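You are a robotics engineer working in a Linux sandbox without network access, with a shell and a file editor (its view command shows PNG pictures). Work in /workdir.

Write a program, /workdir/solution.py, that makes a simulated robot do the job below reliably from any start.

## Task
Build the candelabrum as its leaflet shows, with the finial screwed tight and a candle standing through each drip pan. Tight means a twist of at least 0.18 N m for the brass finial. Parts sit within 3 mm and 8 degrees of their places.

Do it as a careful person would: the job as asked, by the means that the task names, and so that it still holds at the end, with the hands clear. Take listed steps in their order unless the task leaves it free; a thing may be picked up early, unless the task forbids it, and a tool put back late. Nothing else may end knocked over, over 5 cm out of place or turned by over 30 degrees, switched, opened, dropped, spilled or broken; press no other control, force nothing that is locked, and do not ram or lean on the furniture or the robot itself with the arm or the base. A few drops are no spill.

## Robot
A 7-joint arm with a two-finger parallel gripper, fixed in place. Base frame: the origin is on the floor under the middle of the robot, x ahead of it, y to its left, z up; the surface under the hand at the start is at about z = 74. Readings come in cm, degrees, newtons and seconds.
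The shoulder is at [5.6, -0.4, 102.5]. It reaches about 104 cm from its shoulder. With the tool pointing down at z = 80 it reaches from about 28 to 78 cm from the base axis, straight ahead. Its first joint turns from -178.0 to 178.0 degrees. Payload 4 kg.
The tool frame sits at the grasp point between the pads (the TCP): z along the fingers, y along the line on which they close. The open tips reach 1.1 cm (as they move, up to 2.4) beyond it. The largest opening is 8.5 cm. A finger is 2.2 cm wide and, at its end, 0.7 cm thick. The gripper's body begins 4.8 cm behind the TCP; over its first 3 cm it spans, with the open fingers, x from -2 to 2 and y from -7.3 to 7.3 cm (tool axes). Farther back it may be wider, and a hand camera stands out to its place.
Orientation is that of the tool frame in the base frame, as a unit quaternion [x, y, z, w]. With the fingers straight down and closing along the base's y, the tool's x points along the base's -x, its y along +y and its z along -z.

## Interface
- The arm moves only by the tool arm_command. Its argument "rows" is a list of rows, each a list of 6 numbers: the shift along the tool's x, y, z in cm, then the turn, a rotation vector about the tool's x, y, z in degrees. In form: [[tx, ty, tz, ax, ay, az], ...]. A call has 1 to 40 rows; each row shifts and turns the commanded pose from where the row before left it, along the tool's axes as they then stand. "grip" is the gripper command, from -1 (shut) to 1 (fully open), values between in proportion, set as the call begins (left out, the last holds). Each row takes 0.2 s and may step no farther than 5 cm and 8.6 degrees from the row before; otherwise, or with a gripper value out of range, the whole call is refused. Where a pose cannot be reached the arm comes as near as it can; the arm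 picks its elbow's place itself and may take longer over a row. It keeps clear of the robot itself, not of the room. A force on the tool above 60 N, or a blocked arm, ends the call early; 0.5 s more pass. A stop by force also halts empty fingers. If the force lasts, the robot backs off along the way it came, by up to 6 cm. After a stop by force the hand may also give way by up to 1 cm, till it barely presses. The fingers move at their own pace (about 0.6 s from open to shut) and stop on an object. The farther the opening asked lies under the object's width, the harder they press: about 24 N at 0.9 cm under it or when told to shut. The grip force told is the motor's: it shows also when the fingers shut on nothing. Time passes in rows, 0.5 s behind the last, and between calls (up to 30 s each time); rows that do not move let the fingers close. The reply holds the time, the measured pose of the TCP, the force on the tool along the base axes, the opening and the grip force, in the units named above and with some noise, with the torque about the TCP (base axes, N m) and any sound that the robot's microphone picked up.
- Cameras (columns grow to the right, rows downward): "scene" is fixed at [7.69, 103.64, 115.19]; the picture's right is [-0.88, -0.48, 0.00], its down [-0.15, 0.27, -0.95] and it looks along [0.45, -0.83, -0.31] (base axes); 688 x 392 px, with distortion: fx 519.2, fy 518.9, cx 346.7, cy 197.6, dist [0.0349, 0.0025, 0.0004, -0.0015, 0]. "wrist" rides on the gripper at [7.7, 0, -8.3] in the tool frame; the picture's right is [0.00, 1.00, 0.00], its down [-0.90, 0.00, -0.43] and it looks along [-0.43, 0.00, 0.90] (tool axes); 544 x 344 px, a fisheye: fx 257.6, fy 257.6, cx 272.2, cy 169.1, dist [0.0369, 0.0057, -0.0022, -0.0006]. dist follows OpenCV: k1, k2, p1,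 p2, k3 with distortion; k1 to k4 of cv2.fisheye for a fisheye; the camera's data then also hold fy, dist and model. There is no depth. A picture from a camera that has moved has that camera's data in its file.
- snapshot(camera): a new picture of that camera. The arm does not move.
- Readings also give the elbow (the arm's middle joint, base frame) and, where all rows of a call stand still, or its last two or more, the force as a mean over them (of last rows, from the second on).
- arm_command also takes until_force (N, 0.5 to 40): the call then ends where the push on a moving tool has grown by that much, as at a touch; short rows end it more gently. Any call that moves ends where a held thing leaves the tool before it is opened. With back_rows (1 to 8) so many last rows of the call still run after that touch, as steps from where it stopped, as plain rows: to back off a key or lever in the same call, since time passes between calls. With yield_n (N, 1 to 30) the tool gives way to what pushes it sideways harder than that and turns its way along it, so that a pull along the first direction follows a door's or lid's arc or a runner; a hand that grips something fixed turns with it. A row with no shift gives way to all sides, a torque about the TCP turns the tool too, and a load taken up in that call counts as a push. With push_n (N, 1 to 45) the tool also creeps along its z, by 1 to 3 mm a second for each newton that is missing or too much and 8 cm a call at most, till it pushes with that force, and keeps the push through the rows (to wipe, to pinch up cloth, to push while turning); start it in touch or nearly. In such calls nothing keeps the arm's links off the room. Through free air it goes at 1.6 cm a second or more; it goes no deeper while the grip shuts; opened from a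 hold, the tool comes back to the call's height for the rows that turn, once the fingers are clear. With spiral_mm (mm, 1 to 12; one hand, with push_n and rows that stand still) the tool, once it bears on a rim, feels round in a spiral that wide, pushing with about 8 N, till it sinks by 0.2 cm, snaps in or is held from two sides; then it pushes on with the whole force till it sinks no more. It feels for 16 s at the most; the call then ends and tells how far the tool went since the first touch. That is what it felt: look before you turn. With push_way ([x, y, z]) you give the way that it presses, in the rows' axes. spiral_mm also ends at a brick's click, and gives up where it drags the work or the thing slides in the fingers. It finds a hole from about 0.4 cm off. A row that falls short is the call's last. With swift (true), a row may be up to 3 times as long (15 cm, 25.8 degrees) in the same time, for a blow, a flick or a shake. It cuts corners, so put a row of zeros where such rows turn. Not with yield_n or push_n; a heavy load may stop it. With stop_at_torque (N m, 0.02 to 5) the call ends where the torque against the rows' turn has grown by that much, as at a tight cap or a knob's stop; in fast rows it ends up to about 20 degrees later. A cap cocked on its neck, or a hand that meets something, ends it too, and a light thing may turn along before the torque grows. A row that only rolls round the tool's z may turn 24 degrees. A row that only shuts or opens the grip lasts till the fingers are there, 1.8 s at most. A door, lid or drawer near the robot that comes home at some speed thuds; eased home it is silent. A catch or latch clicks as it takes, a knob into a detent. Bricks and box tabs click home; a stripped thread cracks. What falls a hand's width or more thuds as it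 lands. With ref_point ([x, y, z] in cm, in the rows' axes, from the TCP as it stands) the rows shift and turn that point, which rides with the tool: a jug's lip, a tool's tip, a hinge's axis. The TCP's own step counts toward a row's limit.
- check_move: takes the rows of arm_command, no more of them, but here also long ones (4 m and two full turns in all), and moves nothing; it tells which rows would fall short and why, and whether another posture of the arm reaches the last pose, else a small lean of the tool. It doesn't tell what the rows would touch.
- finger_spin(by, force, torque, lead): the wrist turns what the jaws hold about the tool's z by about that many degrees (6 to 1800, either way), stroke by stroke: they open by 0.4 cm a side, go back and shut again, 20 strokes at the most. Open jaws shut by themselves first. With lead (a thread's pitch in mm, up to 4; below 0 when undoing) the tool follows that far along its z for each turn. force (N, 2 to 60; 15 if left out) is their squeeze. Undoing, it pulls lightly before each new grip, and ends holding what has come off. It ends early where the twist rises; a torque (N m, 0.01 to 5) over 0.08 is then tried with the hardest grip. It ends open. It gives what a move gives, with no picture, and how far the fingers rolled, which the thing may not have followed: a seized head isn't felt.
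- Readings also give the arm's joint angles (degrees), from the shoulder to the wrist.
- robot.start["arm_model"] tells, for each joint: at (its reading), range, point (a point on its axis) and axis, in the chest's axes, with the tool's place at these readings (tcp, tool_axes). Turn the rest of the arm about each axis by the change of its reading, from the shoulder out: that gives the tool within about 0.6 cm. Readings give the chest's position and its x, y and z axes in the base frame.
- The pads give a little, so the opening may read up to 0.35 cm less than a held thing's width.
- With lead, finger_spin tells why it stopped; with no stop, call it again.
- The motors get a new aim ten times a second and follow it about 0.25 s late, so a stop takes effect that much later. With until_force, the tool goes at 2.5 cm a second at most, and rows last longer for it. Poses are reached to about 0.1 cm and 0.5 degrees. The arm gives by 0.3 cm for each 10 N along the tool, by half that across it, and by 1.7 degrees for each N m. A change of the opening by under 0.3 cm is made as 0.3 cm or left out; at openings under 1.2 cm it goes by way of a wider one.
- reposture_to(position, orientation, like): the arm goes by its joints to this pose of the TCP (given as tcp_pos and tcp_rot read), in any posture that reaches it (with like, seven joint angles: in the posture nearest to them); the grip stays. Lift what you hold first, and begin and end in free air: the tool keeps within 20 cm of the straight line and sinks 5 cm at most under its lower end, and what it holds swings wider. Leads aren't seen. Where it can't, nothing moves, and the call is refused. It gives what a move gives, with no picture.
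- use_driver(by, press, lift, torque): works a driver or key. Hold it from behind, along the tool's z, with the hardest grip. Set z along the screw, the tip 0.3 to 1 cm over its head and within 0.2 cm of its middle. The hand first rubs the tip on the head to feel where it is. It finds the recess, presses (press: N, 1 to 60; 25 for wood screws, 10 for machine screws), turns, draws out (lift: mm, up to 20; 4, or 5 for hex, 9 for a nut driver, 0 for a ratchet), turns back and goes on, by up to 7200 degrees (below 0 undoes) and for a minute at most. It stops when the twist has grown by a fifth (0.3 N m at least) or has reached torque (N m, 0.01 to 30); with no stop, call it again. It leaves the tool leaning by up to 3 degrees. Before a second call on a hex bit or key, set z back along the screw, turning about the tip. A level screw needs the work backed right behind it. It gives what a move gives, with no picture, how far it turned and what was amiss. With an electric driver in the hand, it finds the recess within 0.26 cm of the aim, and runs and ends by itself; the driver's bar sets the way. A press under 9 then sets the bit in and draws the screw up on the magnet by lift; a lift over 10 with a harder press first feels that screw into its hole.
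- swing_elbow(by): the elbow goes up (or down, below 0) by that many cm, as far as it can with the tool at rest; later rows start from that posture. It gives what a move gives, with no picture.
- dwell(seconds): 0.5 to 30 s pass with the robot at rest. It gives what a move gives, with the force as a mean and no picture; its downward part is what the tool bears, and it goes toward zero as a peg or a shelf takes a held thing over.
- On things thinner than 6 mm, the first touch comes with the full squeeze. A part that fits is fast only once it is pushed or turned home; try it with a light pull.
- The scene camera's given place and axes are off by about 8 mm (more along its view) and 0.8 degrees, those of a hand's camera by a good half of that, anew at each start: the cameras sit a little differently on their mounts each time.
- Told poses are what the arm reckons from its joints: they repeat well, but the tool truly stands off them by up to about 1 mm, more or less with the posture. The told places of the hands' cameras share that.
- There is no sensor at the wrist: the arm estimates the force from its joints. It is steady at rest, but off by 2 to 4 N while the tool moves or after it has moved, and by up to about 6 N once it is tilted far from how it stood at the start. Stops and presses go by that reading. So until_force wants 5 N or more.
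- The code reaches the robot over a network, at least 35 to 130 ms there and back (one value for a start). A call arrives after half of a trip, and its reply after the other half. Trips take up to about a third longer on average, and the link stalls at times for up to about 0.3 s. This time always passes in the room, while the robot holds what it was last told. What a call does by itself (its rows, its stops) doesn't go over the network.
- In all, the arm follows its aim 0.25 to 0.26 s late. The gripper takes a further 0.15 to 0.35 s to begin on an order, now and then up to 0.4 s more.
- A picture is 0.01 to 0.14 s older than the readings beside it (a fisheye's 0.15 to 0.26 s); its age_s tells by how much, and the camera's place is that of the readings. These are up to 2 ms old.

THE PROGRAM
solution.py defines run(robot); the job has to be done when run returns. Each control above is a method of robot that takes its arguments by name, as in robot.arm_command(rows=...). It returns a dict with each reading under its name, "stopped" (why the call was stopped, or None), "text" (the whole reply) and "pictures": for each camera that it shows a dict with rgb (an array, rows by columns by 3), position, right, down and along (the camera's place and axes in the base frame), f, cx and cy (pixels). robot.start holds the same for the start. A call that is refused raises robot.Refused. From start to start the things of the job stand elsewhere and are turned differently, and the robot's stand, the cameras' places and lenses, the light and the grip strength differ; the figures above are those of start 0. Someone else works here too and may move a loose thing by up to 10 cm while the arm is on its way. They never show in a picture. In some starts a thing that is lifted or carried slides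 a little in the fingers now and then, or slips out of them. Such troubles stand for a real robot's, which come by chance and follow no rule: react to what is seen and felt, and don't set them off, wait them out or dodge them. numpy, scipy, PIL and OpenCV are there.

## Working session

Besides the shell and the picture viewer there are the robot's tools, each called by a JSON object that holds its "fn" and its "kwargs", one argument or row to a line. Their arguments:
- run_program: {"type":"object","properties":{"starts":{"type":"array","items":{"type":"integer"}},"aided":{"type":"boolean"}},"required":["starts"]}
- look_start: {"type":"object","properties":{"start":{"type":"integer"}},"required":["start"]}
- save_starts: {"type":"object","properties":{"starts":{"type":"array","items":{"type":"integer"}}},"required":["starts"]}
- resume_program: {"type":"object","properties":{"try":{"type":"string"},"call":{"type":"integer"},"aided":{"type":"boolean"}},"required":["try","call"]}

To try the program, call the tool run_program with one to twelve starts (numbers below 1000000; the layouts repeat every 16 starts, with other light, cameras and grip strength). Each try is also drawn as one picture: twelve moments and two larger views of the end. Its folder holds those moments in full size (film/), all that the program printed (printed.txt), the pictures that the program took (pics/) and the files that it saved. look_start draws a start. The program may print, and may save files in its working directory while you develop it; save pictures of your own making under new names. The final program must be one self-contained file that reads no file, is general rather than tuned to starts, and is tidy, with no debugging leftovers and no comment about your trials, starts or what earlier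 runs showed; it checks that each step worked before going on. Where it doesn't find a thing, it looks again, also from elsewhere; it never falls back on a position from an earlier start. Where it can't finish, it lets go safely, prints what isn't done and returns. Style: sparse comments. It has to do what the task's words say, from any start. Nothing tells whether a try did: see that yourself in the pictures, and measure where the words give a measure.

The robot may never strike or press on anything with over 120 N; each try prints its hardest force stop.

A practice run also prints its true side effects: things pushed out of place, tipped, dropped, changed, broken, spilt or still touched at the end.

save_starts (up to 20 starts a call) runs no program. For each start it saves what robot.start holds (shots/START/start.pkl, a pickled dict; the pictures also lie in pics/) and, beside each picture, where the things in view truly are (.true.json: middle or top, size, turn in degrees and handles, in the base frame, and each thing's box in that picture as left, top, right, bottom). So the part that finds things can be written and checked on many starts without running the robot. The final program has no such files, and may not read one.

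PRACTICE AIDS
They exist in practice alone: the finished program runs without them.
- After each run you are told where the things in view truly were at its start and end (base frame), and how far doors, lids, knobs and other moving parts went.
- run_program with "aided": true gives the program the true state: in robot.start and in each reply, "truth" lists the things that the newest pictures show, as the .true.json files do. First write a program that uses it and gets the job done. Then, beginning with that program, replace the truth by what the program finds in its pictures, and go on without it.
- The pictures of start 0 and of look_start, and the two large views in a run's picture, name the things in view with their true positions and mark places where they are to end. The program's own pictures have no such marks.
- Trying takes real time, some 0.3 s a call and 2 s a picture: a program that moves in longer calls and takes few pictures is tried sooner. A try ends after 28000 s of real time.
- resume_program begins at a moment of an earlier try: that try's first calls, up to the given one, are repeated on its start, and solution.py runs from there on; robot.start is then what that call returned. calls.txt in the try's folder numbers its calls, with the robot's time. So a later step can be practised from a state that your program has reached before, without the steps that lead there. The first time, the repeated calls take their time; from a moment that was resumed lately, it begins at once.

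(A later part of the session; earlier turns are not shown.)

```bash
cd /workdir/src; cat p1_geometry.py p2_parts.py
```

```text
"""Builds the candelabrum: looks with the hand camera, fits models of the parts, plans each grasp and seats it by feel."""
import collections
import copy
import functools
import heapq
import itertools
import os

os.environ.setdefault('OPENBLAS_NUM_THREADS', '1')

import cv2
import numpy as np
from scipy import ndimage
from scipy.interpolate import CubicSpline
from scipy.optimize import linear_sum_assignment
from scipy.spatial import ConvexHull, cKDTree
from scipy.spatial.transform import Rotation

cv2.setNumThreads(1)
UP = np.array([0.0, 0.0, 1.0])


class Trouble(Exception):
    """A step did not work; the leads are places to look at before trying again."""

    def __init__(self, message, leads=()):
        super().__init__(message)
        self.leads = list(leads)


class Refusal(Trouble):
    """The robot declined a move and stands where it stood."""


# ---------------------------------------------------------------- poses

def unit(v):
    v = np.asarray(v, float)
    return v / (np.linalg.norm(v, axis=-1, keepdims=True) + 1e-12)


def pose(at=(0, 0, 0), axes=np.eye(3)):
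    T = np.eye(4)
    T[:3, :3], T[:3, 3] = axes, at
    return T


def turn(x=0.0, y=0.0, z=0.0):
    return pose(axes=Rotation.from_rotvec([x, y, z], degrees=True).as_matrix())


def shift(x=0.0, y=0.0, z=0.0):
    return pose((x, y, z))


def inverse(T):
    return np.linalg.inv(T)


def apply(T, points):
    return np.asarray(points, float) @ T[:3, :3].T + T[:3, 3]


def axes_from(z, x):
    z = unit(z)
    x = unit(np.asarray(x, float) - z * np.dot(x, z))
    return np.column_stack([x, np.cross(z, x), z])


def heading(degrees):
    return np.array([np.cos(np.radians(degrees)), np.sin(np.radians(degrees)), 0.0])


def bearing(v):
    return float(np.degrees(np.arctan2(v[1], v[0])))


def angle_between(a, b):
    return float(np.degrees(np.arccos(np.clip(unit(a) @ unit(b), -1, 1))))


def rotation_between(A, B):
    return Rotation.from_matrix(B[:3, :3] @ A[:3, :3].T).as_rotvec(degrees=True)


def gap(A, B):
    return float(np.linalg.norm(A[:3, 3] - B[:3, 3])), float(np.linalg.norm(rotation_between(A, B)))


def blend(A, B, t):
    spin = turn(*(t * rotation_between(A, B)))
    return pose(A[:3, 3] + t * (B[:3, 3] - A[:3, 3]), spin[:3, :3] @ A[:3, :3])


def spun(T, rotation, about):
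    return pose(about) @ turn(*rotation) @ pose(-np.asarray(about, float)) @ T


def raised(T, height):
    return shift(z=height) @ T


# ---------------------------------------------------------------- meshes

def loft(rings, closed=False):
    rings = np.asarray(rings, float)
    count, n = rings.shape[:2]
    faces = []
    for i in range(count if closed else count - 1):
        for j in range(n):
            a, b = i * n + j, i * n + (j + 1) % n
            c, d = (i + 1) % count * n + (j + 1) % n, (i + 1) % count * n + j
            faces += [(a, b, c), (a, c, d)]
    if not closed:
        last = (count - 1) * n
        for j in range(1, n - 1):
            faces += [(0, j + 1, j), (last, last + j, last + j + 1)]
    return rings.reshape(-1, 3), np.array(faces)


def lathe(profile, sides=32, closed=False, at=np.eye(4)):
    a = (np.arange(sides) + 0.5) * 2 * np.pi / sides
    grow = 2 ** 0.5 if sides == 4 else np.pi / sides / np.sin(np.pi / sides)
    rings = [np.c_[r * grow * np.cos(a), r * grow * np.sin(a), np.full(sides, z)] for r, z in profile]
    return loft(apply(at, rings), closed)


def block(low, high, at=np.eye(4)):
    (x0, y0, z0), (x1, y1, z1) = low, high
    return loft(apply(at, [[(x0, y0, z), (x1, y0, z), (x1, y1, z), (x0, y1, z)] for z in (z0, z1)]))


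def pipe(path, radius, sides=12):
    a = np.arange(sides)[:, None] * 2 * np.pi / sides
    side = np.array([0.0, 1.0, 0.0])
    along = unit(np.gradient(path, axis=0))
    return loft([p + radius * (np.cos(a) * side + np.sin(a) * np.cross(t, side)) for p, t in zip(path, along)])


def square(x, y, z, half):
    return np.array([(x - half, y - half, z), (x + half, y - half, z), (x + half, y + half, z), (x - half, y + half, z)])


def circle(x, y, z, radius, sides=24):
    return np.array([heading(a) * radius + (x, y, z) for a in np.arange(sides) * 360 / sides])


class Shape:
    """A mesh with its edges; marks are (loop, facing) pairs for the mouths of holes."""

    def __init__(self, pieces, marks=(), crease=40):
        starts = np.cumsum([0] + [len(v) for v, _ in pieces])
        self.vertices = np.vstack([v for v, _ in pieces])
        self.corners = self.vertices[np.vstack([f + s for (_, f), s in zip(pieces, starts)])]
        a, b, c = self.corners.transpose(1, 0, 2)
        self.normals = unit(np.cross(b - a, c - a))
        self.areas = np.linalg.norm(np.cross(b - a, c - a), axis=1) / 2
        shared = {}
        for k, face in enumerate(np.vstack([f + s for (_, f), s in zip(pieces, starts)])):
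            for i in range(3):
                shared.setdefault(tuple(sorted((face[i], face[i - 1]))), []).append(k)
        ends = [self.vertices[list(edge)] for edge in shared]
        sides = [self.normals[faces] for faces in shared.values()]
        sharp = [n @ m < np.cos(np.radians(crease)) for n, m in sides]
        for loop, facing in marks:
            ends += [np.array([loop[i - 1], loop[i]]) for i in range(len(loop))]
            sides += [np.array([facing, facing], float)] * len(loop)
            sharp += [True] * len(loop)
        self.ends, self.sides, self.sharp = np.array(ends), np.array(sides), np.array(sharp)
        self.middle = (self.vertices.min(0) + self.vertices.max(0)) / 2
        self.radius = np.linalg.norm(self.vertices - self.middle, axis=1).max()

    def skin(self, spacing):
        rng = np.random.default_rng(0)
        count = int(self.areas.sum() / spacing ** 2 * 8) + 1
        faces = rng.choice(len(self.areas), count, p=self.areas / self.areas.sum())
        points = np.einsum('nk,nkd->nd', rng.dirichlet([0.6] * 3, count), self.corners[faces])
        points = np.vstack([self.vertices, points])
        return points[np.unique(np.floor(points / spacing).astype(int), axis=0, return_index=True)[1]]

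    def depth(self, eye, rays):
        """How far along each ray from eye the first face lies, in units of the ray."""
        corners = self.corners - eye
        offset = np.einsum('nd,nd->n', corners[:, 0], self.normals)
        facing = offset < -1e-9
        result = np.full(len(rays), np.inf)
        aim = self.middle - eye
        near = np.linalg.norm(np.cross(unit(rays), aim), axis=1) <= self.radius
        if facing.any() and near.any():
            a, b, c = corners[facing].transpose(1, 0, 2)
            d = rays[near]
            hit = (d @ np.cross(a, b).T <= 0) & (d @ np.cross(b, c).T <= 0) & (d @ np.cross(c, a).T <= 0)
            slope = np.minimum(d @ self.normals[facing].T, -1e-12)
            result[near] = np.where(hit, offset[facing] / slope, np.inf).min(1)
        return result

    def outline(self, eye, spacing):
        """Points on the edges that may show from eye: place, direction, outward normal, whether on the silhouette."""
        middle = self.ends.mean(1)
        sight = unit(eye - middle)
        facing = np.einsum('nkd,nd->nk', self.sides, sight)
        rim = (facing[:, 0] > 0) != (facing[:, 1] > 0)
        span = self.ends[:, 1] - self.ends[:, 0]
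        seen = np.linalg.norm(np.cross(span, sight), axis=1)
        use = (rim | self.sharp & (facing.min(1) > 0.15)) & (seen > np.minimum(0.4 * np.linalg.norm(span, axis=1), 0.2))
        index = np.flatnonzero(use)
        if not len(index):
            return np.zeros((0, 3)), np.zeros((0, 3)), np.zeros((0, 3)), np.zeros(0, bool)
        total = np.cumsum(seen[index])
        marks = np.arange(spacing / 2, total[-1], spacing)
        which = np.searchsorted(total, marks)
        edge = index[which]
        t = 1 - (total[which] - marks) / seen[edge]
        points = self.ends[edge, 0] + span[edge] * t[:, None]
        return points, unit(span[edge]), unit(self.sides[edge].sum(1)), rim[edge]


# ---------------------------------------------------------------- the parts

TABLE = 74.0
ROD_TOP = TABLE + 19.4
CUP, SOCKET, PEG = 8.2, 1.95, 2.33


def spread(points, count):
    """So many of the points, each as far as can be from those before it."""
    chosen, distance = [], np.linalg.norm(points - points.mean(0), axis=1)
    for _ in range(count):
        chosen.append(points[np.argmax(distance)])
        distance = np.minimum(distance if len(chosen) > 1 else np.inf, np.linalg.norm(points - chosen[-1], axis=1))
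    return np.array(chosen)


class Kind:
    """A sort of part, modelled upright. Fold is its symmetry about its axis, 0 for round; rests are the tilts it can lie at."""

    def __init__(self, name, material, shape, anchor, fold=0, painted=None):
        self.name, self.material, self.shape, self.fold = name, material, shape, fold
        self.anchor, self.sheen = np.array(anchor, float), material.replace('brass', 'gleaming brass')
        self.skin = shape.skin(0.45 if shape.radius < 8 else 0.7)
        self.probes = spread(self.skin if painted is None else self.skin[painted(self.skin)], 64)
        self.landmarks = spread(self.skin, 24)
        self.hull = shape.vertices[ConvexHull(shape.vertices).vertices]
        volumes = np.linalg.det(shape.corners)
        self.balance = volumes @ shape.corners.sum(1) / 4 / volumes.sum()
        tilts = np.arange(-1, 182)
        ups = np.c_[-np.sin(np.radians(tilts)), np.zeros(len(tilts)), np.cos(np.radians(tilts))]
        height = ((self.balance - self.hull) @ ups.T).max(0)
        self.rests = tilts[1:-1][(height == ndimage.minimum_filter1d(height, 9))[1:-1]]


def arm_shape():
    bends = [(0.4, 0.66), (1.3, 1.0), (2.3, 0.7), (3.3, -0.07), (4.3, -0.98), (5.3, -1.44), (6.3, -1.49), (7.25, -1.11),
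             (7.97, -0.28), (8.15, 0.7)]
    path = CubicSpline(np.linspace(0, 1, 10), [(x, 0, z) for x, z in bends])
    return Shape([lathe([(0.26, -PEG), (0.4, 0.25 - PEG), (0.4, 0.01)], 4),
                  block((-0.55, -0.55, 0), (0.55, 0.55, 1.4)),
                  pipe(path(np.linspace(0, 1, 22)), 0.435),
                  lathe([(0.75, 0.55), (1.44, 1.16), (1.44, 3.8), (1.21, 3.8), (1.21, 1.6)], at=shift(CUP))], crease=60)


def bead_shape(profile, bore, crease=30):
    return Shape([lathe(profile)], [(circle(0, 0, profile[-1][1], bore), UP), (circle(0, 0, 0, bore), -UP)], crease)


FLANGE_AND_ROD = [lathe([(4.17, 2.78), (4.17, 3.1), (2.63, 3.23), (1.85, 4.3)], 40),
                  lathe([(0.41, 4.3), (0.41, 17.2), (0.24, 17.83)], 4),
                  lathe([(0.3, 17.83), (0.3, 19.29), (0.19, 19.4)], 12)]
COLUMN = Kind('column', 'brass', Shape(FLANGE_AND_ROD), (0, 0, 4.0), 4)
BASE = Kind('marble base', 'marble', Shape([block((-6.25, -6.25, 0), (6.25, 6.25, 2.78)), *FLANGE_AND_ROD], crease=60),
            (0, 0, 2.0), 4, lambda p: np.hypot(p[:, 0], p[:, 1]) > 5.5)
STEM = Kind('stem', 'blue', bead_shape(
    [(1.75, 0), (1.7, 0.1), (1.2, 1.13), (2.46, 3.4), (2.46, 4.95), (1.56, 6.13), (1.37, 6.6)], 0.6), (0, 0, 3.9))
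HUB = Kind('hub', 'brass', Shape(
    [lathe([(2.9, 0), (2.9, 3.2)], 48)],
    [(square(*heading(a)[:2] * SOCKET, 3.2, 0.42), UP) for a in (0, 90, 180, 270)]
    + [(square(0, 0, 3.2, 0.42), UP), (square(0, 0, 0, 0.42), -UP)]), (0, 0, 1.6), 4)
ARM = Kind('arm', 'brass', arm_shape(), (CUP, 0, 2.3), 1)
CROWN = Kind('crown', 'blue', bead_shape([(1.15, 0), (1.15, 1.75), (2.56, 2.2), (2.56, 3.05), (1.0, 4)], 0.58), (0, 0, 2.6))
FINIAL = Kind('finial', 'brass', Shape(
    [lathe([(0.9, 0), (0.9, 0.42), (0.72, 0.6), (1.05, 0.95), (1.31, 1.3), (1.4, 1.7), (1.4, 2.45), (1.09, 3.3), (0.45, 4.05), (0.03, 4.4)], 24)],
    [(circle(0, 0, 0, 0.3, 12), -UP)], 80), (0, 0, 2.1))
PAN = Kind('drip pan', 'glass', Shape(
    [lathe([(1.8, 0), (1.8, 0.8), (2.77, 1.25), (2.77, 2.1), (2.62, 2.1), (2.62, 1.4), (1.15, 1.0), (1.15, 0.7), (1.6, 0.7), (1.6, 0)],
           closed=True)], crease=95), (0, 0, 1.2))
CANDLE = Kind('candle', 'wax', Shape(
    [lathe([(0.87, 0), (1.03, 0.2), (1.03, 9.7), (0.8, 10.47), (0.14, 10.6)], 24)], crease=80), (0, 0, 6.0))
RACK = Kind('rack', 'teak', Shape(
    [block((-2.55, -11.5, 0), (18.45, 11.5, 0.75)), block((-1.92, -11, 0.75), (1.92, 11, 3.3)),
     block((15.27, -11, 0.75), (17.65, 11, 3.95))], [(square(16.47, y, 3.95, 0.42), UP) for y in (-9, -3, 3, 9)]), (8, 0, 1.0), 1)
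RACK.skin = RACK.skin[cKDTree(np.c_[[0] * 4, [-9, -3, 3, 9]]).query(RACK.skin[:, :2])[0] > 1.55]
RACK.skin = RACK.skin[cKDTree(np.c_[[16.47] * 4, [-9, -3, 3, 9]]).query(RACK.skin[:, :2])[0] > 1.05]
FIXTURES = (BASE, RACK)
ARM_SIDES = [pose(axes=axes_from((0.09, side, 0.085), (1, 0, 0)).T) for side in (1, -1)]


def settled(kind, place):
    """The attitude that a part takes on a level top when let go in the given one."""
    if kind is ARM:
        side = ARM_SIDES[int(place[2, 1] < 0)]
        return turn(z=bearing(place[:3, 0]) - bearing(side[:3, 0])) @ side
    rest = kind.rests[np.argmin(np.abs(kind.rests - angle_between(place[:3, 2], UP)))]
    if rest in (0, 180):
        return pose(axes=axes_from(UP * np.sign(place[2, 2]), place[:3, 0] + 1e-6))
    return turn(z=bearing(place[:3, 2])) @ turn(y=rest)


class Thing:
    """One part in the room. Leeway tells how far its pose may be wrong: three shifts and three turns."""

    def __init__(self, kind, place=np.eye(4)):
        self.kind, self.shape, self.pose = kind, kind.shape, place
        self.riders = []
        self.matches, self.quality = [], 0.0
        self.allow()

    def allow(self, leeway=(1, 1, 1, 10, 10, 10), axes=np.eye(3), about=None):
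        self.leeway, self.leeway_axes = np.array(leeway, float), axes
        self.hinge = self.kind.anchor if about is None else apply(inverse(self.pose), about)
        return self

    @property
    def pivot(self):
        return apply(self.pose, self.hinge)

    @property
    def centre(self):
        return apply(self.pose, self.kind.anchor)

    @property
    def tilt(self):
        return angle_between(self.pose[:3, 2], UP)

    @property
    def bottom(self):
        return apply(self.pose, self.kind.hull)[:, 2].min()

    @property
    def group(self):
        return [self, *self.riders]

    def put(self, place):
        move = place @ inverse(self.pose)
        for rider in self.riders:
            rider.pose = move @ rider.pose
        self.pose = place

    def copy(self, place):
        twin = Thing(self.kind, self.pose)
        twin.riders = [Thing(rider.kind, rider.pose) for rider in self.riders]
        twin.put(place)
        return twin


# ---------------------------------------------------------------- the hand's bulk

def tip_reach(opening):
    return np.sqrt(5.71 ** 2 - (opening / 2 - 0.49) ** 2) - 3.2


def finger_boxes(opening):
    """Corners of the boxes that hold the finger on the tool's +y side."""
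    side, tip = opening / 2, tip_reach(opening)
    return [((-1.12, side, tip - 1.3), (1.12, side + 0.8, tip)),
            ((-1.12, side, tip - 3.9), (1.12, side + 1.45, tip - 1.3)),
            ((-2.05, side - 0.1, tip - 6.0), (2.05, side + 3.2, tip - 3.7)),
            ((-2.05, 0.0, -7.8), (2.05, max(side + 3.2, 6.2), -4.7)),
            ((-2.05, max(side - 2.2, min(side, 0.95)), -4.7), (2.05, side + 3.2, max(tip - 5.3, -4.6)))]


@functools.lru_cache(64)
def finger_screen(opening):
    return Shape([block(low, high, turn(z=a)) for low, high in finger_boxes(opening) for a in (0, 180)])
```

```bash
cd /workdir/src; cat p3_vision.py
```

```text
# ---------------------------------------------------------------- pictures

CAMERA = pose((7.7, 0, -8.3), np.column_stack([(0, 1, 0), (-0.9026, 0, -0.4305), (-0.4305, 0, 0.9026)]))


def ramp(values, low, high):
    return np.clip((values - low) / (high - low), 0, 1).astype(np.float32)


def sample(image, pixels):
    grid = np.asarray(pixels, np.float32).reshape(-1, 2)
    rows = -(-max(len(grid), 1) // 1024)
    padded = np.zeros((rows * 1024, 2), np.float32)
    padded[:len(grid)] = grid
    values = cv2.remap(image, padded.reshape(rows, 1024, 2), None, cv2.INTER_LINEAR, borderMode=cv2.BORDER_REPLICATE)
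    return values.reshape(rows * 1024, -1)[:len(grid)].reshape(pixels.shape[:-1] + image.shape[2:])


class Lens:
    """A camera's optics, and the correction of its told place that the pictures reveal."""

    def __init__(self, picture):
        self.focal = np.array([picture['f'], picture['fy']], float)
        self.centre = np.array([picture['cx'], picture['cy']], float)
        self.dist = np.array(picture['dist'], float)
        self.fisheye = picture['model'] == 'fisheye'
        self.size = np.array(picture['rgb'].shape[1::-1])
        self.error = np.eye(4)
        self.masks = {}
        grid = np.dstack(np.meshgrid(*map(np.arange, self.size))).reshape(-1, 1, 2).astype(float)
        matrix = np.array([[self.focal[0], 0, self.centre[0]], [0, self.focal[1], self.centre[1]], [0, 0, 1]])
        flat = (cv2.fisheye if self.fisheye else cv2).undistortPoints(grid, matrix, self.dist)[:, 0]
        self.rays = unit(np.c_[flat, np.ones(len(flat))]).reshape(self.size[1], self.size[0], 3).astype(np.float32)

    def project(self, points):
        xy, z = points[..., :2], points[..., 2:]
        if self.fisheye:
            radius = np.linalg.norm(xy, axis=-1, keepdims=True) + 1e-9
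            theta = np.minimum(np.arctan2(radius, z), 1.5)
            flat = xy / radius * theta * np.polyval([*self.dist[::-1], 1], theta ** 2)
        else:
            k1, k2, p1, p2 = self.dist[:4]
            flat = xy / np.maximum(z, 1e-3)
            square_radius = (flat ** 2).sum(-1, keepdims=True)
            flat = flat * (1 + k1 * square_radius + k2 * square_radius ** 2 + 2 * flat @ [[p2], [p1]])
            flat += square_radius * [p2, p1]
        return flat * self.focal + self.centre

    def hand_mask(self, opening):
        """The pixels that show the fingers or lie outside the lens's circle."""
        key = round(opening, 1)
        if key not in self.masks:
            grid = np.dstack(np.meshgrid(*map(np.arange, self.size)))[::2, ::2]
            mount = CAMERA @ self.error
            rays = self.rays[::2, ::2] @ mount[:3, :3].T
            mask = ~self.covers(grid, -1) | [np.isfinite(finger_screen(key).depth(mount[:3, 3], row)) for row in rays]
            self.masks[key] = cv2.resize(mask.astype(np.uint8), tuple(map(int, self.size)), interpolation=cv2.INTER_NEAREST)
        return self.masks[key]

    def covers(self, pixels, margin=3):
        within = ((pixels > margin) & (pixels < self.size - 1 - margin)).all(-1)
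        if self.fisheye:
            within &= np.linalg.norm(pixels - self.centre, axis=-1) < 1.06 * self.focal[0] - margin
        return within


class View:
    """One picture with its camera's place, the hand in it and how much each pixel looks like each material."""

    def __init__(self, picture, lens, opening, wood=None):
        self.lens = lens
        axes = np.column_stack([picture['right'], picture['down'], picture['along']])
        self.told = pose(picture['position'], Rotation.from_matrix(axes).as_matrix())
        self.tool = self.told @ inverse(CAMERA)
        self.opening = opening
        self.rgb = np.asarray(picture['rgb'])
        self.wood = self.wood_tint() if wood is None else wood
        self.load = None
        self.maps = {}

    @property
    def camera(self):
        return self.told @ self.lens.error

    @property
    def eye(self):
        return self.camera[:3, 3]

    def moved_to(self, tool):
        other = copy.copy(self)
        other.tool, other.told = tool, tool @ CAMERA
        return other

    def project(self, points):
        return self.lens.project(apply(inverse(self.camera), points))

    def rays(self, pixels):
        return unit(sample(self.lens.rays, np.asarray(pixels)) @ self.camera[:3, :3].T)

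    def onto(self, pixels, height):
        rays = self.rays(pixels)
        return self.eye + rays * (height - self.eye[2]) / np.minimum(rays[..., 2:], -1e-3)

    def shows(self, thing):
        return self.lens.covers(self.project(apply(thing.pose, thing.kind.landmarks)), 8).mean() > 0.15

    def cover(self, things, grow=0):
        """The pixels that the things, or the hand for None, take up."""
        mask = np.zeros(self.rgb.shape[:2], np.uint8)
        for thing in [*things, self.load] if None in things and self.load else things:
            if thing is None:
                mask |= self.lens.hand_mask(self.opening)
            elif self.lens.covers(self.project(apply(thing.pose, thing.kind.hull)), -40).any():
                corners = apply(thing.pose, thing.shape.corners)
                front = ((self.eye - corners[:, 0]) * (thing.shape.normals @ thing.pose[:3, :3].T)).sum(1) > 0
                for triangle in np.int32(np.round(self.project(corners[front]) * 8)):
                    cv2.fillConvexPoly(mask, triangle, 1, shift=3)
        return cv2.dilate(mask, cv2.getStructuringElement(cv2.MORPH_ELLIPSE, (2 * grow + 1,) * 2)) > 0

    def tints(self):
        logs = np.log(cv2.GaussianBlur(self.rgb.astype(np.float32), (0, 0), 0.7) + 6)
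        return logs[..., 0] - logs[..., 1], logs[..., 1] - logs[..., 2], logs[..., 1]

    def wood_tint(self):
        red, yellow, light = self.tints()
        likely = (red > 0.15) & (red < 0.55) & (yellow > 0.2) & (yellow < 0.8) & (light > np.percentile(light, 50))
        return np.array([np.median(channel[likely]) for channel in (red, yellow)]) if likely.any() else np.array([0.33, 0.45])

    @staticmethod
    def table_light(red, yellow, light):
        return np.percentile(np.r_[light[(np.abs(red) < 0.1) & (np.abs(yellow) < 0.15)], 4.0], 75)

    def material(self, name):
        if name not in self.maps:
            red, yellow, light = self.tints()
            red, yellow = red - self.wood[0], yellow - self.wood[1]
            lit = ramp(light, 2.9, 3.4)
            self.maps[name] = np.uint8(255 * {
                'brass': lambda: ramp(yellow - 0.25 * np.maximum(red, 0), 0.08, 0.4),
                'gleaming brass': lambda: np.maximum(self.material('brass'), ramp(light, 5.44, 5.52)),
                'wax': lambda: ramp(yellow - 0.25 * np.maximum(red, 0), 0.08, 0.4),
                'blue': lambda: ramp(-yellow - 0.5 * red, 0.35, 0.9),
                'glass': lambda: ramp(-red, 0.08, 0.3) * ramp(yellow, -0.9, -0.65) * lit,
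                'marble': lambda: ramp(-yellow - red, 0.15, 0.55) * ramp(yellow, -0.9, -0.65) * lit,
                'teak': lambda: ramp(red - 0.3 * np.maximum(yellow, 0), 0.05, 0.18) * ramp(-yellow, -0.5, -0.3),
                'wood': lambda: ramp(-np.abs(red - 0.02), -0.14, -0.08) * ramp(-np.abs(yellow - 0.04), -0.24, -0.14)
                * ramp(light - self.table_light(red, yellow, light), -0.75, -0.55),
            }[name]())
        return self.maps[name].astype(np.float32) / 255

    def hidden(self, points, things, slack=0.06, hand=True):
        """Which points lie behind the hand or any of the things."""
        screens = [(thing.shape, thing.pose) for thing in things]
        if hand:
            screens.append((finger_screen(round(self.opening, 1)), self.tool))
        hidden = np.zeros(len(points), bool)
        for shape, place in screens:
            back = inverse(place)
            eye = apply(back, self.eye)
            rays = apply(back, points) - eye
            hidden |= shape.depth(eye, rays) < 1 - slack / np.linalg.norm(rays, axis=1)
        return hidden


# ---------------------------------------------------------------- fitting models to edges

class Edges:
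    """The picture edges nearest to a thing's outline in one view."""

    def __init__(self, thing, view, others, reach):
        eye = apply(inverse(thing.pose), view.eye)
        scale = view.lens.focal[0] / np.linalg.norm(thing.shape.middle - eye)
        spacing = max(3.0 / scale, thing.shape.radius / 30)
        local, along, outward, rim = thing.shape.outline(eye, spacing)
        along, outward = along @ thing.pose[:3, :3].T, outward @ thing.pose[:3, :3].T
        points = apply(thing.pose, local)
        pixels = view.project(points)
        across = unit((view.project(points + 0.01 * along) - pixels)[:, ::-1] * [1, -1])
        across *= np.sign(((view.project(points + 0.01 * outward) - pixels) * across).sum(1) + 1e-12)[:, None]
        keep = ~view.hidden(points + 0.02 * outward, [thing], hand=False)
        self.whole = keep.sum()
        keep &= view.lens.covers(pixels, reach + 3)
        aside = unit(np.cross(along, points - view.eye)) * 2.0 / scale
        others = [*others, view.load] if view.load and view.load is not thing else others
        for side in (aside, -aside):
            keep[keep] = ~view.hidden(points[keep] + side[keep], others, 0.25)
        self.thing, self.view = thing, view
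        self.local, self.pixels, self.across, self.rim = local[keep], pixels[keep], across[keep], rim[keep]
        self.search(reach)

    def search(self, reach):
        steps = np.arange(-reach - 2, reach + 2.01, 0.5)
        lines = self.pixels[:, None] + self.across[:, None] * steps[:, None]
        sideways = self.across[:, None, ::-1] * [1, -1]
        rgb = self.view.rgb.astype(np.float32)
        colours = sum(sample(rgb, lines + k * sideways) for k in (-1, 0, 1)) / 3
        slope = np.linalg.norm(colours[:, 4:] - colours[:, :-4], axis=2)[:, 1:-1]
        slope /= np.sqrt(colours.mean((1, 2)) + 20)[:, None]
        likeness = sample(self.view.material(self.thing.kind.sheen), lines)
        drop = (likeness[:, :-6] - likeness[:, 6:]) * self.rim[:, None]
        offsets = steps[3:-3]
        peak = (slope[:, 1:-1] >= slope[:, :-2]) & (slope[:, 1:-1] > slope[:, 2:])
        merit = np.minimum(slope / 4, 1) ** 0.7 * np.clip(1 + 2.5 * drop, 0.3, None) * np.exp(-0.5 * (offsets / reach) ** 2)
        best = np.argmax(merit[:, 1:-1] * peak, axis=1) + 1
        rows = np.arange(len(best))
        before, top, after = (slope[rows, best + k] for k in (-1, 0, 1))
        offset = offsets[best] + 0.25 * np.clip((before - after) / np.minimum(before - 2 * top + after, -1e-6), -1, 1)
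        self.target = self.pixels + self.across * offset[:, None]
        self.weight = ramp(top, 0.6, 2.5) * peak[rows, best - 1]
        self.contrast = drop[:, len(offsets) // 2]

    def residuals(self):
        return ((self.target - self.view.project(apply(self.thing.pose, self.local))) * self.across).sum(1)

    def slopes(self, pivot):
        """How the residuals fall with a small move of the thing, and with one of the camera."""
        camera = self.view.camera
        points = apply(self.thing.pose, self.local)
        seen = apply(inverse(camera), points)
        project = self.view.lens.project
        gain = np.column_stack([((project(seen + step) - project(seen)) * self.across).sum(1) for step in 1e-3 * np.eye(3)]) * 1e3
        world = gain @ camera[:3, :3].T
        degree = np.pi / 180
        return np.c_[world, np.cross(points - pivot, world) * degree], -np.c_[gain, np.cross(seen, gain) * degree]


def tukey(residuals, limit):
    return np.clip(1 - (residuals / limit) ** 2, 0, 1) ** 2


def fit(things, views, others=(), reaches=(6, 4, 2.5, 2), calibrate=None):
    """Moves the things, as far as their leeway allows, till their outlines lie on the edges in the views."""
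    count = 6 * len(things) + 6
    begun = [(thing.pose.copy(), thing.pivot) for thing in things]
    everything = list(dict.fromkeys(member for thing in (*things, *others) for member in thing.group))
    for reach in reaches:
        found = [(k, Edges(member, view, [other for other in everything if other is not member], reach))
                 for k, thing in enumerate(things) for member in thing.group for view in views if view.shows(member)]
        found = [(k, edges) for k, edges in found if len(edges.local) > 5]
        for _ in range(3):
            normal, pull = np.eye(count) * 1e-6, np.zeros(count)
            for k, edges in found:
                residuals = edges.residuals()
                own, camera = edges.slopes(things[k].pivot)
                weight = edges.weight * tukey(residuals, 0.3 + 0.7 * reach) / (1 + len(residuals) / 100)
                slopes = np.c_[own, camera * (edges.view.lens is calibrate)]
                slots = np.r_[6 * k:6 * k + 6, count - 6:count]
                normal[np.ix_(slots, slots)] += slopes.T @ (slopes * weight[:, None])
                pull[slots] += slopes.T @ (weight * residuals)
            for k, (thing, (start, pivot)) in enumerate(zip(things, begun)):
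                frame = np.kron(np.eye(2), thing.leeway_axes)
                stiffness = frame @ np.diag(1 / np.square(thing.leeway)) @ frame.T
                normal[6 * k:6 * k + 6, 6 * k:6 * k + 6] += stiffness
                pull[6 * k:6 * k + 6] -= stiffness @ np.r_[thing.pivot - pivot, rotation_between(start, thing.pose)]
            if calibrate:
                stiffness = 1 / np.square([0.5, 0.5, 1.0, 0.6, 0.6, 0.6])
                normal[-6:, -6:] += np.diag(stiffness)
                pull[-6:] -= stiffness * np.r_[calibrate.error[:3, 3], rotation_between(np.eye(4), calibrate.error)]
            step = np.linalg.solve(normal, pull).reshape(-1, 6)
            for thing, move in zip(things, step):
                thing.put(pose(move[:3]) @ spun(thing.pose, move[3:], thing.pivot))
            if calibrate:
                calibrate.error = calibrate.error @ pose(step[-1, :3]) @ turn(*step[-1, 3:])
    for k, thing in enumerate(things):
        thing.matches = [edges for j, edges in found if j == k]
    return [agreement(thing.matches) for thing in things]


def agreement(matches):
    """The share of the outline that lies on an edge."""
    total = sum(len(edges.local) for edges in matches)
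    return sum((np.minimum(2 * edges.weight, 1) * tukey(edges.residuals(), 2.0)).sum() for edges in matches) / (total + 10)
```

```bash
cd /workdir/src; cat p35_find.py p4_arm.py
```

```text
# ---------------------------------------------------------------- finding parts

class Bench:
    """The table top as the views show it: its outline, its bare places and whatever stands on it besides the parts."""

    def __init__(self, views, middle):
        steps = np.arange(-80, 80.5, 1.0)
        self.cells = np.stack(np.meshgrid(middle[0] + steps, middle[1] + steps, [TABLE], indexing='ij'), -1)[:, :, 0]
        self.views = views
        wood, seen, _ = self.votes(self.cells, [])
        solid = ndimage.binary_opening(wood > 0.6 * seen + 0.1, iterations=3)
        labels, count = ndimage.label(solid)
        if not count:
            raise Trouble('no table in view')
        top = labels == np.argmax(np.bincount(labels[solid]))
        self.outline = cv2.boxPoints(cv2.minAreaRect(np.float32(self.cells[top][:, :2])))
        self.clutter, self.explained = np.zeros((0, 3)), []

    @classmethod
    def unknown(cls):
        bench = cls.__new__(cls)
        bench.clutter = np.array([[0.0, 0.0, 0.0]])
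        return bench

    def inside(self, points, margin=0.0):
        corner, sides = self.outline[1], self.outline[[0, 2]] - self.outline[1]
        along = (points[..., :2] - corner) @ unit(sides).T
        return ((along > margin) & (along < np.linalg.norm(sides, axis=1) - margin)).all(-1)

    def votes(self, points, things):
        """In how many views there is bare table behind each point, in how many it shows at all, and in how many paper."""
        total = np.zeros(points.shape[:-1] + (3,), np.float32)
        for view in self.views:
            seen = ~view.cover([None], 5) & ~view.cover(things, 3)
            pixels = view.project(points)
            steep = unit(points - view.eye)[..., 2] < -0.3
            wood, paper = (cv2.blur(view.material(name), (3, 3)) for name in ('wood', 'marble'))
            layers = np.dstack([wood, np.ones_like(wood), np.minimum(2 * paper, 1 - wood)]) * seen[..., None]
            total += sample(layers, pixels) * (view.lens.covers(pixels) & steep)[..., None]
        return np.moveaxis(total, -1, 0)

    def survey_clutter(self, things):
        """Takes for clutter whatever neither these things nor those given before explain."""
        self.explained += [Thing(member.kind, member.pose) for thing in things for member in thing.group]
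        wood, seen, paper = self.votes(self.cells, self.explained)
        taken = (wood < np.maximum(0.6 * (seen - paper), 0.5)) & (seen > 0.9) & self.inside(self.cells, 2)
        taken = ndimage.binary_fill_holes(ndimage.binary_closing(ndimage.binary_opening(taken), np.ones((5, 5))))
        levels = np.arange(0, 29.0)
        wood, seen, _ = self.votes(self.cells[taken][:, None] + levels[:, None] * UP, [])
        filled = ndimage.uniform_filter1d(wood, 3, axis=1) < np.maximum(0.4 * seen, 0.8)
        carved = np.zeros(taken.shape)
        carved[taken] = np.cumprod(filled | (levels < 3), axis=1).sum(1)
        self.heights = ndimage.maximum_filter(carved, 7) * taken
        labels, count = ndimage.label(taken)
        for area in (labels == k + 1 for k in range(count)):
            self.heights[area] = np.minimum(self.heights[area], np.percentile(carved[area], 75) + 1)
            if area.sum() > 300 and np.median(carved[area]) > 20:
                self.heights[area] = np.minimum(self.heights[area], self.leaning_board(self.cells[area]))
        layers = self.heights[..., None] > levels
        i, j, k = np.nonzero(layers & ~ndimage.binary_erosion(layers, border_value=0))
        self.clutter = self.cells[i, j] + (k[:, None] + 1) * UP

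    def leaning_board(self, cells):
        """The heights over a footprint if the views agree that a printed board leans back from its near edge."""
        ahead = unit(cells.mean(0) * [1, 1, 0])
        best = (0.0, np.full(len(cells), np.inf))
        ways = [heading(bearing(ahead) + a) for a in np.arange(-60, 60.5, 1)]
        back = max(ways, key=lambda way: (cells @ way < np.percentile(cells @ way, 1) + 1.5).sum())
        foot = np.percentile(cells @ back, 1) - 0.5
        middle = np.median(cells[cells @ back < foot + 2.5], axis=0)
        middle += back * (foot - middle @ back)
        across, up = (grid.reshape(-1, 1) for grid in np.meshgrid(np.arange(-14, 14, 0.7), np.arange(2, 16, 0.7)))
        greys = []
        for view in self.views:
            light = cv2.GaussianBlur(view.tints()[2], (0, 0), 2.0)
            greys.append(np.where(view.cover([None], 8), np.nan, light - cv2.GaussianBlur(light, (0, 0), 10)).astype(np.float32))
        for lean, offset in itertools.product(np.arange(0, 50, 3), np.arange(-1.5, 1.1, 0.5)):
            slope = back * np.sin(np.radians(lean)) + UP * np.cos(np.radians(lean))
            points = middle + offset * back + across * np.cross(UP, back) + up * slope
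            pixels = [view.project(points) for view in self.views]
            shades = np.array([np.where(view.lens.covers(at), sample(grey, at), np.nan) for view, grey, at in zip(self.views, greys, pixels)])
            counts, shades = np.isfinite(shades).sum(0), np.nan_to_num(shades)
            match = (shades.sum(0) ** 2 - (shades ** 2).sum(0)).sum() / (((counts - 1) * (shades ** 2).sum(0)).sum() + 1)
            if match > max(best[0], 0.7):
                best = (match, (cells @ back - foot - offset + 1.5) / np.tan(np.radians(max(lean - 3, 1))))
        return best[1]


class Evidence:
    """How much places in space look like a material over several views, leaving out what known things explain."""

    def __init__(self, views, material, known):
        alike = {'brass': ('brass', 'wax'), 'wax': ('brass', 'wax'), 'blue': ('blue',)}.get(material, (material, 'marble'))
        bases = [thing for thing in known if thing.kind is BASE]
        members = [member for thing in known for member in thing.group] + [Thing(COLUMN, base.pose) for base in bases]
        masked = [member for member in members if member.kind.material in alike]
        self.views, self.maps = views, []
        for view in views:
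            seen = (~view.cover([None], 5) & ~view.cover(masked, 2)).astype(np.float32)
            likeness = view.material(material)
            if material == 'blue':
                likeness = np.where(view.cover(bases, 2), ramp(likeness, 0.75, 1), likeness)
            sharp = cv2.dilate(likeness * seen, cv2.getStructuringElement(cv2.MORPH_CROSS, (3, 3)))
            soft = np.exp(-cv2.distanceTransform(np.uint8(sharp < 0.6), cv2.DIST_L2, 3) / 7) * seen
            self.maps.append(cv2.GaussianBlur(np.dstack([sharp * seen, seen, np.maximum(soft, sharp * seen)]), (0, 0), 0.8))

    def best_views(self, point, count):
        merit = []
        for view, both in zip(self.views, self.maps):
            pixels = view.project(point + np.vstack([np.eye(3), -np.eye(3)]) * 2)
            merit.append((sample(both, pixels)[:, 1] * view.lens.covers(pixels)).mean() / np.linalg.norm(point - view.eye) ** 2)
        return [k for k in np.argsort(merit)[::-1][:count] if merit[k] > 0.15 * max(merit)]

    def __call__(self, points, chosen=None, soft=False):
        total = np.zeros(points.shape[:-1] + (3,), np.float32)
        for k in range(len(self.views)) if chosen is None else chosen:
            pixels = self.views[k].project(points)
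            total += sample(self.maps[k], pixels) * self.views[k].lens.covers(pixels)[..., None]
        return (total[..., 2 * soft] + 0.08) / (total[..., 1] + 0.25)

    def peaks(self, bench, middle, reach, heights, blur):
        steps = np.arange(-reach, reach + 0.5, 1.0)
        grid = np.stack(np.meshgrid(middle[0] + steps, middle[1] + steps, TABLE + np.array(heights), indexing='ij'), -1)
        values = ndimage.gaussian_filter(self(grid) ** 2, (blur, blur, min(blur, 0.7)), mode='nearest')
        top = (values == ndimage.maximum_filter(values, (5, 5, 9))) & (values > 0.12)
        top &= (np.linalg.norm(grid[..., :2] - middle[:2], axis=-1) <= reach) & bench.inside(grid, -2)
        return grid[top][np.argsort(-values[top])]


TIDY, FALLEN, PERCHED = range(3)
SLOT = TABLE + 1.2


def attitudes(kind, disorder):
    """The ways in which a part may be turned."""
    if kind is ARM:
        resting = [(turn(z=yaw) @ turn(x=roll))[:3, :3] for roll in (0, 84, -84) for yaw in range(0, 360, 6)]
        return np.r_[resting, Rotation.random(3000, random_state=0).as_matrix()]
    tilts = range(0, 181, 15) if disorder == PERCHED else kind.rests if disorder or kind is FINIAL else [0]
    upright = np.arange(0, 360 / kind.fold, 7.5) if kind.fold and kind is not HUB else [0]
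    return np.array([(turn(z=yaw) @ turn(y=tilt))[:3, :3] for tilt in tilts
                     for yaw in (upright if tilt in (0, 180) else np.arange(0, 360, 15))])


def guesses(kind, evidence, anchor, disorder):
    """Poses near the anchor whose points look most like the part's material."""
    rng = np.random.default_rng(0)
    chosen = evidence.best_views(anchor, 5)
    probes, hull = kind.probes - kind.anchor, kind.hull - kind.anchor
    free = kind is ARM or disorder == PERCHED
    floor = SLOT if kind is CANDLE and not disorder else TABLE

    def judge(axes, places, count, soft):
        resting = floor - (axes[:, 2] @ hull.T).min(1)
        places[:, 2] = np.clip(places[:, 2], resting, resting + (30 if disorder == PERCHED else 2.0 * free))
        return evidence(places[:, None] + probes[:count] @ axes.transpose(0, 2, 1), chosen, soft).mean(1)

    axes = attitudes(kind, disorder)
    places = np.tile(anchor, (len(axes), 1))
    order = np.argsort(-judge(axes, places, 24, True))[:80 if free else 24]
    axes, places = axes[order], places[order]
    for size in (1.0, 0.8, 0.6, 0.5, 0.4, 0.3, 0.2, 0.15):
        tries = 160 // len(axes) + 14
        spins = rng.normal(size=(len(axes), tries, 3)) * size * np.radians([12, 12, 12] if free else [0, 0, 8])
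        steps = rng.normal(size=(len(axes), tries, 3)) * size * (1.5 if kind in FIXTURES else 0.6)
        spins[:, 0] = steps[:, 0] = 0
        new_axes = Rotation.from_rotvec(spins.reshape(-1, 3)).as_matrix() @ np.repeat(axes, tries, 0)
        new_places = np.repeat(places, tries, 0) + steps.reshape(-1, 3)
        scores = judge(new_axes, new_places, 32 if size > 0.5 else 64, size > 0.35).reshape(-1, tries)
        best = scores.argmax(1) + tries * np.arange(len(axes))
        best = best[np.argsort(-scores.ravel()[best])[:max(len(best) * 3 // 4, min(len(best), 6))]]
        axes, places, scores = new_axes[best], new_places[best], scores.ravel()[best]
    kept = []
    for frame, place, score in zip(axes, places, scores):
        guess = pose(place - frame @ kind.anchor, frame)
        if score > max(0.3, 0.8 * scores[0]) and all(unlike(kind, guess, other) for other in kept):
            kept.append(guess)
    if kind is RACK:
        kept = [spun(guess, (0, 0, yaw), apply(guess, kind.anchor)) for guess in kept[:1] for yaw in (0, 90, 180, 270)]
    elif disorder and kind is not ARM:
        kept = kept[:2] + [spun(guess, 180 * guess[:3, 1], apply(guess, kind.anchor)) for guess in kept[:2]]
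    return kept[:4], [evidence.views[k] for k in chosen]


def unlike(kind, A, B):
    return angle_between(A[:3, 2], B[:3, 2]) > 20 or kind is ARM and gap(A, B)[1] > 20


def loosen(thing, slack=1.0):
    """Sets a part down as it must be resting, and gives it the leeway that is left."""
    kind = thing.kind
    if not kind.fold and 20 < thing.tilt < 160:
        thing.pose = pose(thing.pose[:3, 3], axes_from(thing.pose[:3, 2], -UP))
    if kind is CANDLE and thing.tilt < 15 and thing.bottom < SLOT + 0.6:
        thing.put(raised(thing.pose, SLOT - thing.pose[2, 3]))
        return thing.allow([slack, slack, 0.05, 1.5, 1.5, 1])
    axes = settled(kind, thing.pose)[:3, :3]
    askew = angle_between(axes[2], thing.pose[2, :3]) if kind is ARM else angle_between(axes[:, 2], thing.pose[:3, 2])
    if kind not in FIXTURES and (askew > (4 if kind is ARM else 8) or thing.bottom > TABLE + 0.4):
        return thing.allow(np.repeat([slack, 10 * slack], 3))
    level = abs(axes[2, 2]) > 0.99
    if level or kind is ARM:
        thing.put(pose(thing.centre - axes @ kind.anchor, axes))
    thing.put(raised(thing.pose, TABLE - thing.bottom))
    tipping = 0.1 if level else 1.0 if kind is ARM else 4.0
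    return thing.allow([slack, slack, 0.015 if level else 0.04, tipping, tipping, 10 * slack])


def turn_hub(hub, views):
    """Turns a hub about its axis till its sockets lie on the darkest spots."""
    yaws = np.arange(-45, 45, 3)
    spots = np.array([[heading(yaw + a) * SOCKET + 3.2 * UP for a in (0, 90, 180, 270)] for yaw in yaws])
    points = apply(hub.pose, spots.reshape(-1, 3))
    light = np.zeros(len(points))
    for view in views:
        pixels = view.project(points)
        seen = view.lens.covers(pixels) & ~view.hidden(points + 0.1 * hub.pose[:3, 2], [hub])
        if seen.sum() > 20:
            shade = sample(view.tints()[2], pixels)
            light += np.where(seen, shade - np.median(shade[seen]), 0)
    light = light.reshape(-1, 4).sum(1)
    if light.min() < light[yaws == 0][0] - 1.0:
        hub.pose = hub.pose @ turn(z=yaws[np.argmin(light)])


def refit(thing, views, others, slack=0.5, reaches=(6, 4, 2.5, 2)):
    """Fits a loose part to the views anew and tells how well it matches."""
    fit([loosen(thing, slack)], views, others, reaches)
    if thing.kind is HUB:
        turn_hub(thing, views)
        fit([loosen(thing, slack)], views, others, (2.5, 2))
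    thing.quality = quality(thing)
    return thing.quality


def quality(thing):
    """How well a fitted part matches the pictures in outline and in colour, from 0 to 1."""
    if not thing.matches:
        return 0.0
    contrast = np.concatenate([edges.contrast[edges.rim] for edges in thing.matches])
    colour = float(ramp(np.clip(contrast, 0, 0.5).sum() / (len(contrast) + 5), 0.0, 0.25)) ** 0.5
    # Glare can turn the hub's flat top white.
    return agreement(thing.matches) * max(colour, 0.65 * (thing.kind is HUB))


def overlaps(thing, others):
    return any(other.kind not in FIXTURES and np.linalg.norm(other.centre - thing.centre) < 1.8
               for owner in others for other in owner.group)


def find(like, views, known, bench, middle, reach, count=1, disorder=TIDY):
    """The best matches for a part like the given one within reach of a place, the best first."""
    kind = like.kind
    evidence = Evidence(views, kind.material, known)
    heights = {BASE: [2.5], RACK: [1.0], PAN: [1.2], CANDLE: [1, 2] if disorder else [6, 7, 8, 9]}.get(kind, range(1, 8))
    blur = {BASE: 4.0, RACK: 6.0, PAN: 1.6, HUB: 1.5}.get(kind, 0.8)
    found = []
    for anchor in evidence.peaks(bench, middle, reach, range(1, 26) if disorder == PERCHED else heights, blur)[:2 * count + 3]:
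        poses, near = guesses(kind, evidence, anchor, disorder)
        if like.riders:
            poses = [min((place @ turn(z=a) for a in range(0, 360, 90)), key=lambda T: gap(T, like.pose)[1]) for place in poses]
        things = [like.copy(place) for place in poses]
        for thing in things:
            refit(thing, near, known, 1.0, (9, 6, 4, 2.5) if kind in FIXTURES else (4, 2.5))
        found += sorted(things, key=lambda thing: -thing.quality)[:1]
    kept = []
    for thing in sorted(found, key=lambda thing: -thing.quality):
        if kind in FIXTURES or not overlaps(thing, [*known, *kept]):
            kept.append(thing)
    return kept


def calibrate(lens, base, views, others):
    """Corrects the hand camera's told place by how the base looks from several sides."""
    start, results = base.pose, []
    for depth in (0, -1.5, 1.5):
        lens.error = shift(z=depth)
        base.put(start)
        results.append((fit([loosen(base)], views, others, (12, 9, 6, 4, 2.5, 2), lens)[0], lens.error, base.pose))
    match, lens.error, place = max(results, key=lambda result: result[0])
    base.put(place)
    lens.masks.clear()
    return match


# ---------------------------------------------------------------- the arm

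class Kinematics:
    def __init__(self, start):
        model = start['arm_model']
        chest = pose(start['chest position'], np.array(start['chest axes']).T)
        self.limits = np.array(model['range'], float)
        self.points = apply(chest, model['point'])
        self.axes = unit(np.array(model['axis']) @ chest[:3, :3].T)
        self.tool = chest @ pose(model['tcp'], Rotation.from_matrix(np.array(model['tool_axes']).T).as_matrix())
        points, axes, tool = self.forward(-np.array([model['at']]))
        self.points, self.axes, self.tool = points[0], axes[0], tool[0]
        self.shoulder = np.array([*self.points[0, :2], self.points[1, 2]])
        self.upper, self.fore = np.diff(self.points[[1, 3, 5], 2])
        self.hand = self.tool[2, 3] - self.points[5, 2]

    def forward(self, joints):
        """Joint places, joint axes and tool poses for rows of joint angles."""
        chain = np.tile(np.eye(4), (len(joints), 1, 1))
        points, axes = [], []
        for point, axis, angles in zip(self.points, self.axes, np.transpose(joints)):
            points.append(chain[:, :3, :3] @ point + chain[:, :3, 3])
            axes.append(chain[:, :3, :3] @ axis)
            link = np.tile(np.eye(4), (len(joints), 1, 1))
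            link[:, :3, :3] = Rotation.from_rotvec(np.outer(angles, axis), degrees=True).as_matrix()
            link[:, :3, 3] = point - link[:, :3, :3] @ point
            chain = chain @ link
        return np.stack(points, 1), np.stack(axes, 1), chain @ self.tool

    def refine(self, joints, target, rounds=8):
        """The joint angles nearest to the given ones that reach the target; unreachable rows are dropped."""
        joints = np.array(joints, float)
        for _ in range(rounds + 1):
            points, axes, tools = self.forward(joints)
            miss = np.c_[target[:3, 3] - tools[:, :3, 3],
                         30 * Rotation.from_matrix(target[:3, :3] @ tools[:, :3, :3].transpose(0, 2, 1)).as_rotvec()]
            reached = np.linalg.norm(miss, axis=1) < 0.03
            if reached.all():
                break
            jacobian = np.concatenate([np.cross(axes, tools[:, None, :3, 3] - points), 30 * axes], axis=2)
            gram = jacobian.transpose(0, 2, 1) @ jacobian + 0.3 * np.eye(6)
            joints += np.clip(np.degrees(jacobian @ np.linalg.solve(gram, miss[..., None]))[..., 0], -15, 15)
        return joints[reached]

    def bend(self, joints, place):
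        """Moves the shoulder and the elbow so that the tool comes near a place; the wrist stays as it is."""
        joints, free = np.array(joints, float), [0, 1, 3]
        for _ in range(12):
            points, axes, tool = (values[0] for values in self.forward([joints]))
            jacobian = np.cross(axes, tool[:3, 3] - points)[free]
            step = jacobian @ np.linalg.solve(jacobian.T @ jacobian + 30 * np.eye(3), place - tool[:3, 3])
            joints[free] = np.clip(joints[free] + np.clip(np.degrees(step), -10, 10), *(self.limits[free] + [12, -8]).T)
        return joints

    def tool_at(self, joints):
        return self.forward([joints])[2][0]

    def margin(self, joints):
        return np.minimum(joints - self.limits[:, 0], self.limits[:, 1] - joints)

    def postures(self, targets):
        """For each target a range of postures with the elbow up, and how awkward each is: infinite if out of reach."""
        targets = np.asarray(targets).reshape(-1, 1, 4, 4)
        line = targets[..., :3, 3] - self.hand * targets[..., :3, 2] - self.shoulder
        span = np.linalg.norm(line, axis=-1, keepdims=True)
        stretch = span[..., 0] / (self.upper + self.fore)
        swivel = np.radians([0.0, -15, 15, -30, 30, -48, 48, -66, 66])
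        side = unit(np.cross(line, UP))
        ahead = (span ** 2 + self.upper ** 2 - self.fore ** 2) / (2 * span)
        out = np.cross(side, unit(line)) * np.cos(swivel)[:, None] + side * np.sin(swivel)[:, None]
        elbow = ahead * unit(line) + np.sqrt(np.maximum(self.upper ** 2 - ahead ** 2, 1e-6)) * out
        angles, links = [], Rotation.identity()
        for way in (unit(elbow), unit(line - elbow)):
            way = links.inv().apply(way.reshape(-1, 3))
            angles.append(np.c_[np.arctan2(way[:, 1], way[:, 0]), np.arccos(np.clip(way[:, 2], -1, 1))])
            links = links * Rotation.from_euler('ZY', angles[-1])
        inner = np.hstack(angles).reshape(len(targets), -1, 4)
        inner = np.where(np.abs(inner[..., 2:3]) > np.pi / 2, inner * [1, -1, 1, 1] + [np.pi, 0, np.pi, 0], inner)
        rest = links.inv().as_matrix().reshape(len(targets), -1, 3, 3) @ targets[..., :3, :3] @ self.tool[:3, :3].T
        wrist = np.stack([np.arctan2(rest[..., 1, 2], rest[..., 0, 2]), np.arccos(np.clip(rest[..., 2, 2], -1, 1)),
                          np.arctan2(rest[..., 2, 1], -rest[..., 2, 0])], -1)
        joints = np.concatenate([np.dstack([inner, wrist]), np.dstack([inner, wrist * [1, -1, 1] + [np.pi, 0, np.pi]])], 1)
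        joints = (np.degrees(joints) * np.sign(self.axes.sum(1)) + 180) % 360 - 180
        margin = self.margin(joints)
        cost = np.tile(swivel / 0.8, 2) ** 2 + 2 * (ramp(margin, 25, 0) ** 2).sum(-1) + 1.5 * ramp(stretch, 0.95, 0.995)
        cost += ramp(np.abs(joints[..., 5]), 18, 0) + (joints[..., 2] / 70) ** 2 + (joints[..., 4] / 140) ** 2
        return joints, np.where((margin.min(-1) > 4) & (stretch > 0.42) & (stretch < 0.993), cost, np.inf)

    def through(self, *stations):
        """Like postures, for runs of nearby targets that one posture has to pass; the joints are those at the first."""
        joints, cost = self.postures(stations[0])
        for targets in stations[1:]:
            further, more = self.postures(targets)
            cost = np.where(np.abs(further - joints).max(-1) < 70, np.maximum(cost, more), np.inf)
        return joints, cost


class Hand:
    """The robot's controls, in terms of tool poses."""

    def __init__(self, robot):
        self.robot, self.reading = robot, robot.start
        self.kinematics = Kinematics(robot.start)
        self.lens = Lens(robot.start['pictures']['wrist'])
        self.wood = None

    def do(self, control, **arguments):
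        try:
            self.reading = getattr(self.robot, control)(**arguments)
        except self.robot.Refused as refusal:
            raise Refusal(f'{control} was refused: {refusal}') from None
        return self.reading['stopped']

    @property
    def tool(self):
        return pose(self.reading['tcp_pos'], Rotation.from_quat(self.reading['tcp_rot']).as_matrix())

    @property
    def joints(self):
        return np.array(self.reading['joint angles'], float)

    @property
    def opening(self):
        return float(np.clip(self.reading['opening'], 0, 8.5))

    @property
    def force(self):
        return np.array(self.reading['force'], float)

    def move(self, target, pace=2.0, **options):
        """Goes straight to the target by so many cm a row; tells why it stopped short, if it did."""
        start = self.tool
        distance, angle = gap(start, target)
        count = int(max(distance / pace, angle / min(6.0, 5 * pace))) + 1
        return self.follow([blend(start, target, (k + 1) / count) for k in range(count)], **options)

    def follow(self, stations, **options):
        steps = [inverse(a) @ b for a, b in zip([self.tool, *stations], stations)]
        rows = [[*step[:3, 3].tolist(), *rotation_between(np.eye(4), step).tolist()] for step in steps]
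        for k in range(0, len(rows), 40):
            stopped = self.do('arm_command', rows=rows[k:k + 40], **options)
            if stopped:
                return stopped
        return None

    def press(self, stations, force=7, **options):
        """Passes the stations while bearing down lightly."""
        return self.follow(stations, push_n=force, push_way=(-self.tool[2, :3]).tolist(), **options)

    def swing(self, joints, splits=3):
        """Goes straight by the joints; a way that the robot declines is taken in halves."""
        tool = self.kinematics.tool_at(joints)
        try:
            return self.do('reposture_to', position=tool[:3, 3].tolist(), like=joints.tolist(),
                           orientation=Rotation.from_matrix(tool[:3, :3]).as_quat().tolist())
        except Refusal:
            if not splits:
                raise
        return self.swing((self.joints + joints) / 2, splits - 1) or self.swing(joints, splits - 1)

    def grip(self, opening):
        for _ in range(3):
            before = self.opening
            self.do('arm_command', rows=[[0] * 6] * 2, grip=float(np.clip(opening / 4.25 - 1, -1, 1)))
            if abs(self.opening - opening) < 0.25 or self.reading['grasp_force'] > 10 and abs(self.opening - before) < 0.05:
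                break

    def look(self):
        self.do('dwell', seconds=0.5)
        return View(self.robot.snapshot(camera='wrist')['pictures']['wrist'], self.lens, self.opening, self.wood)
```

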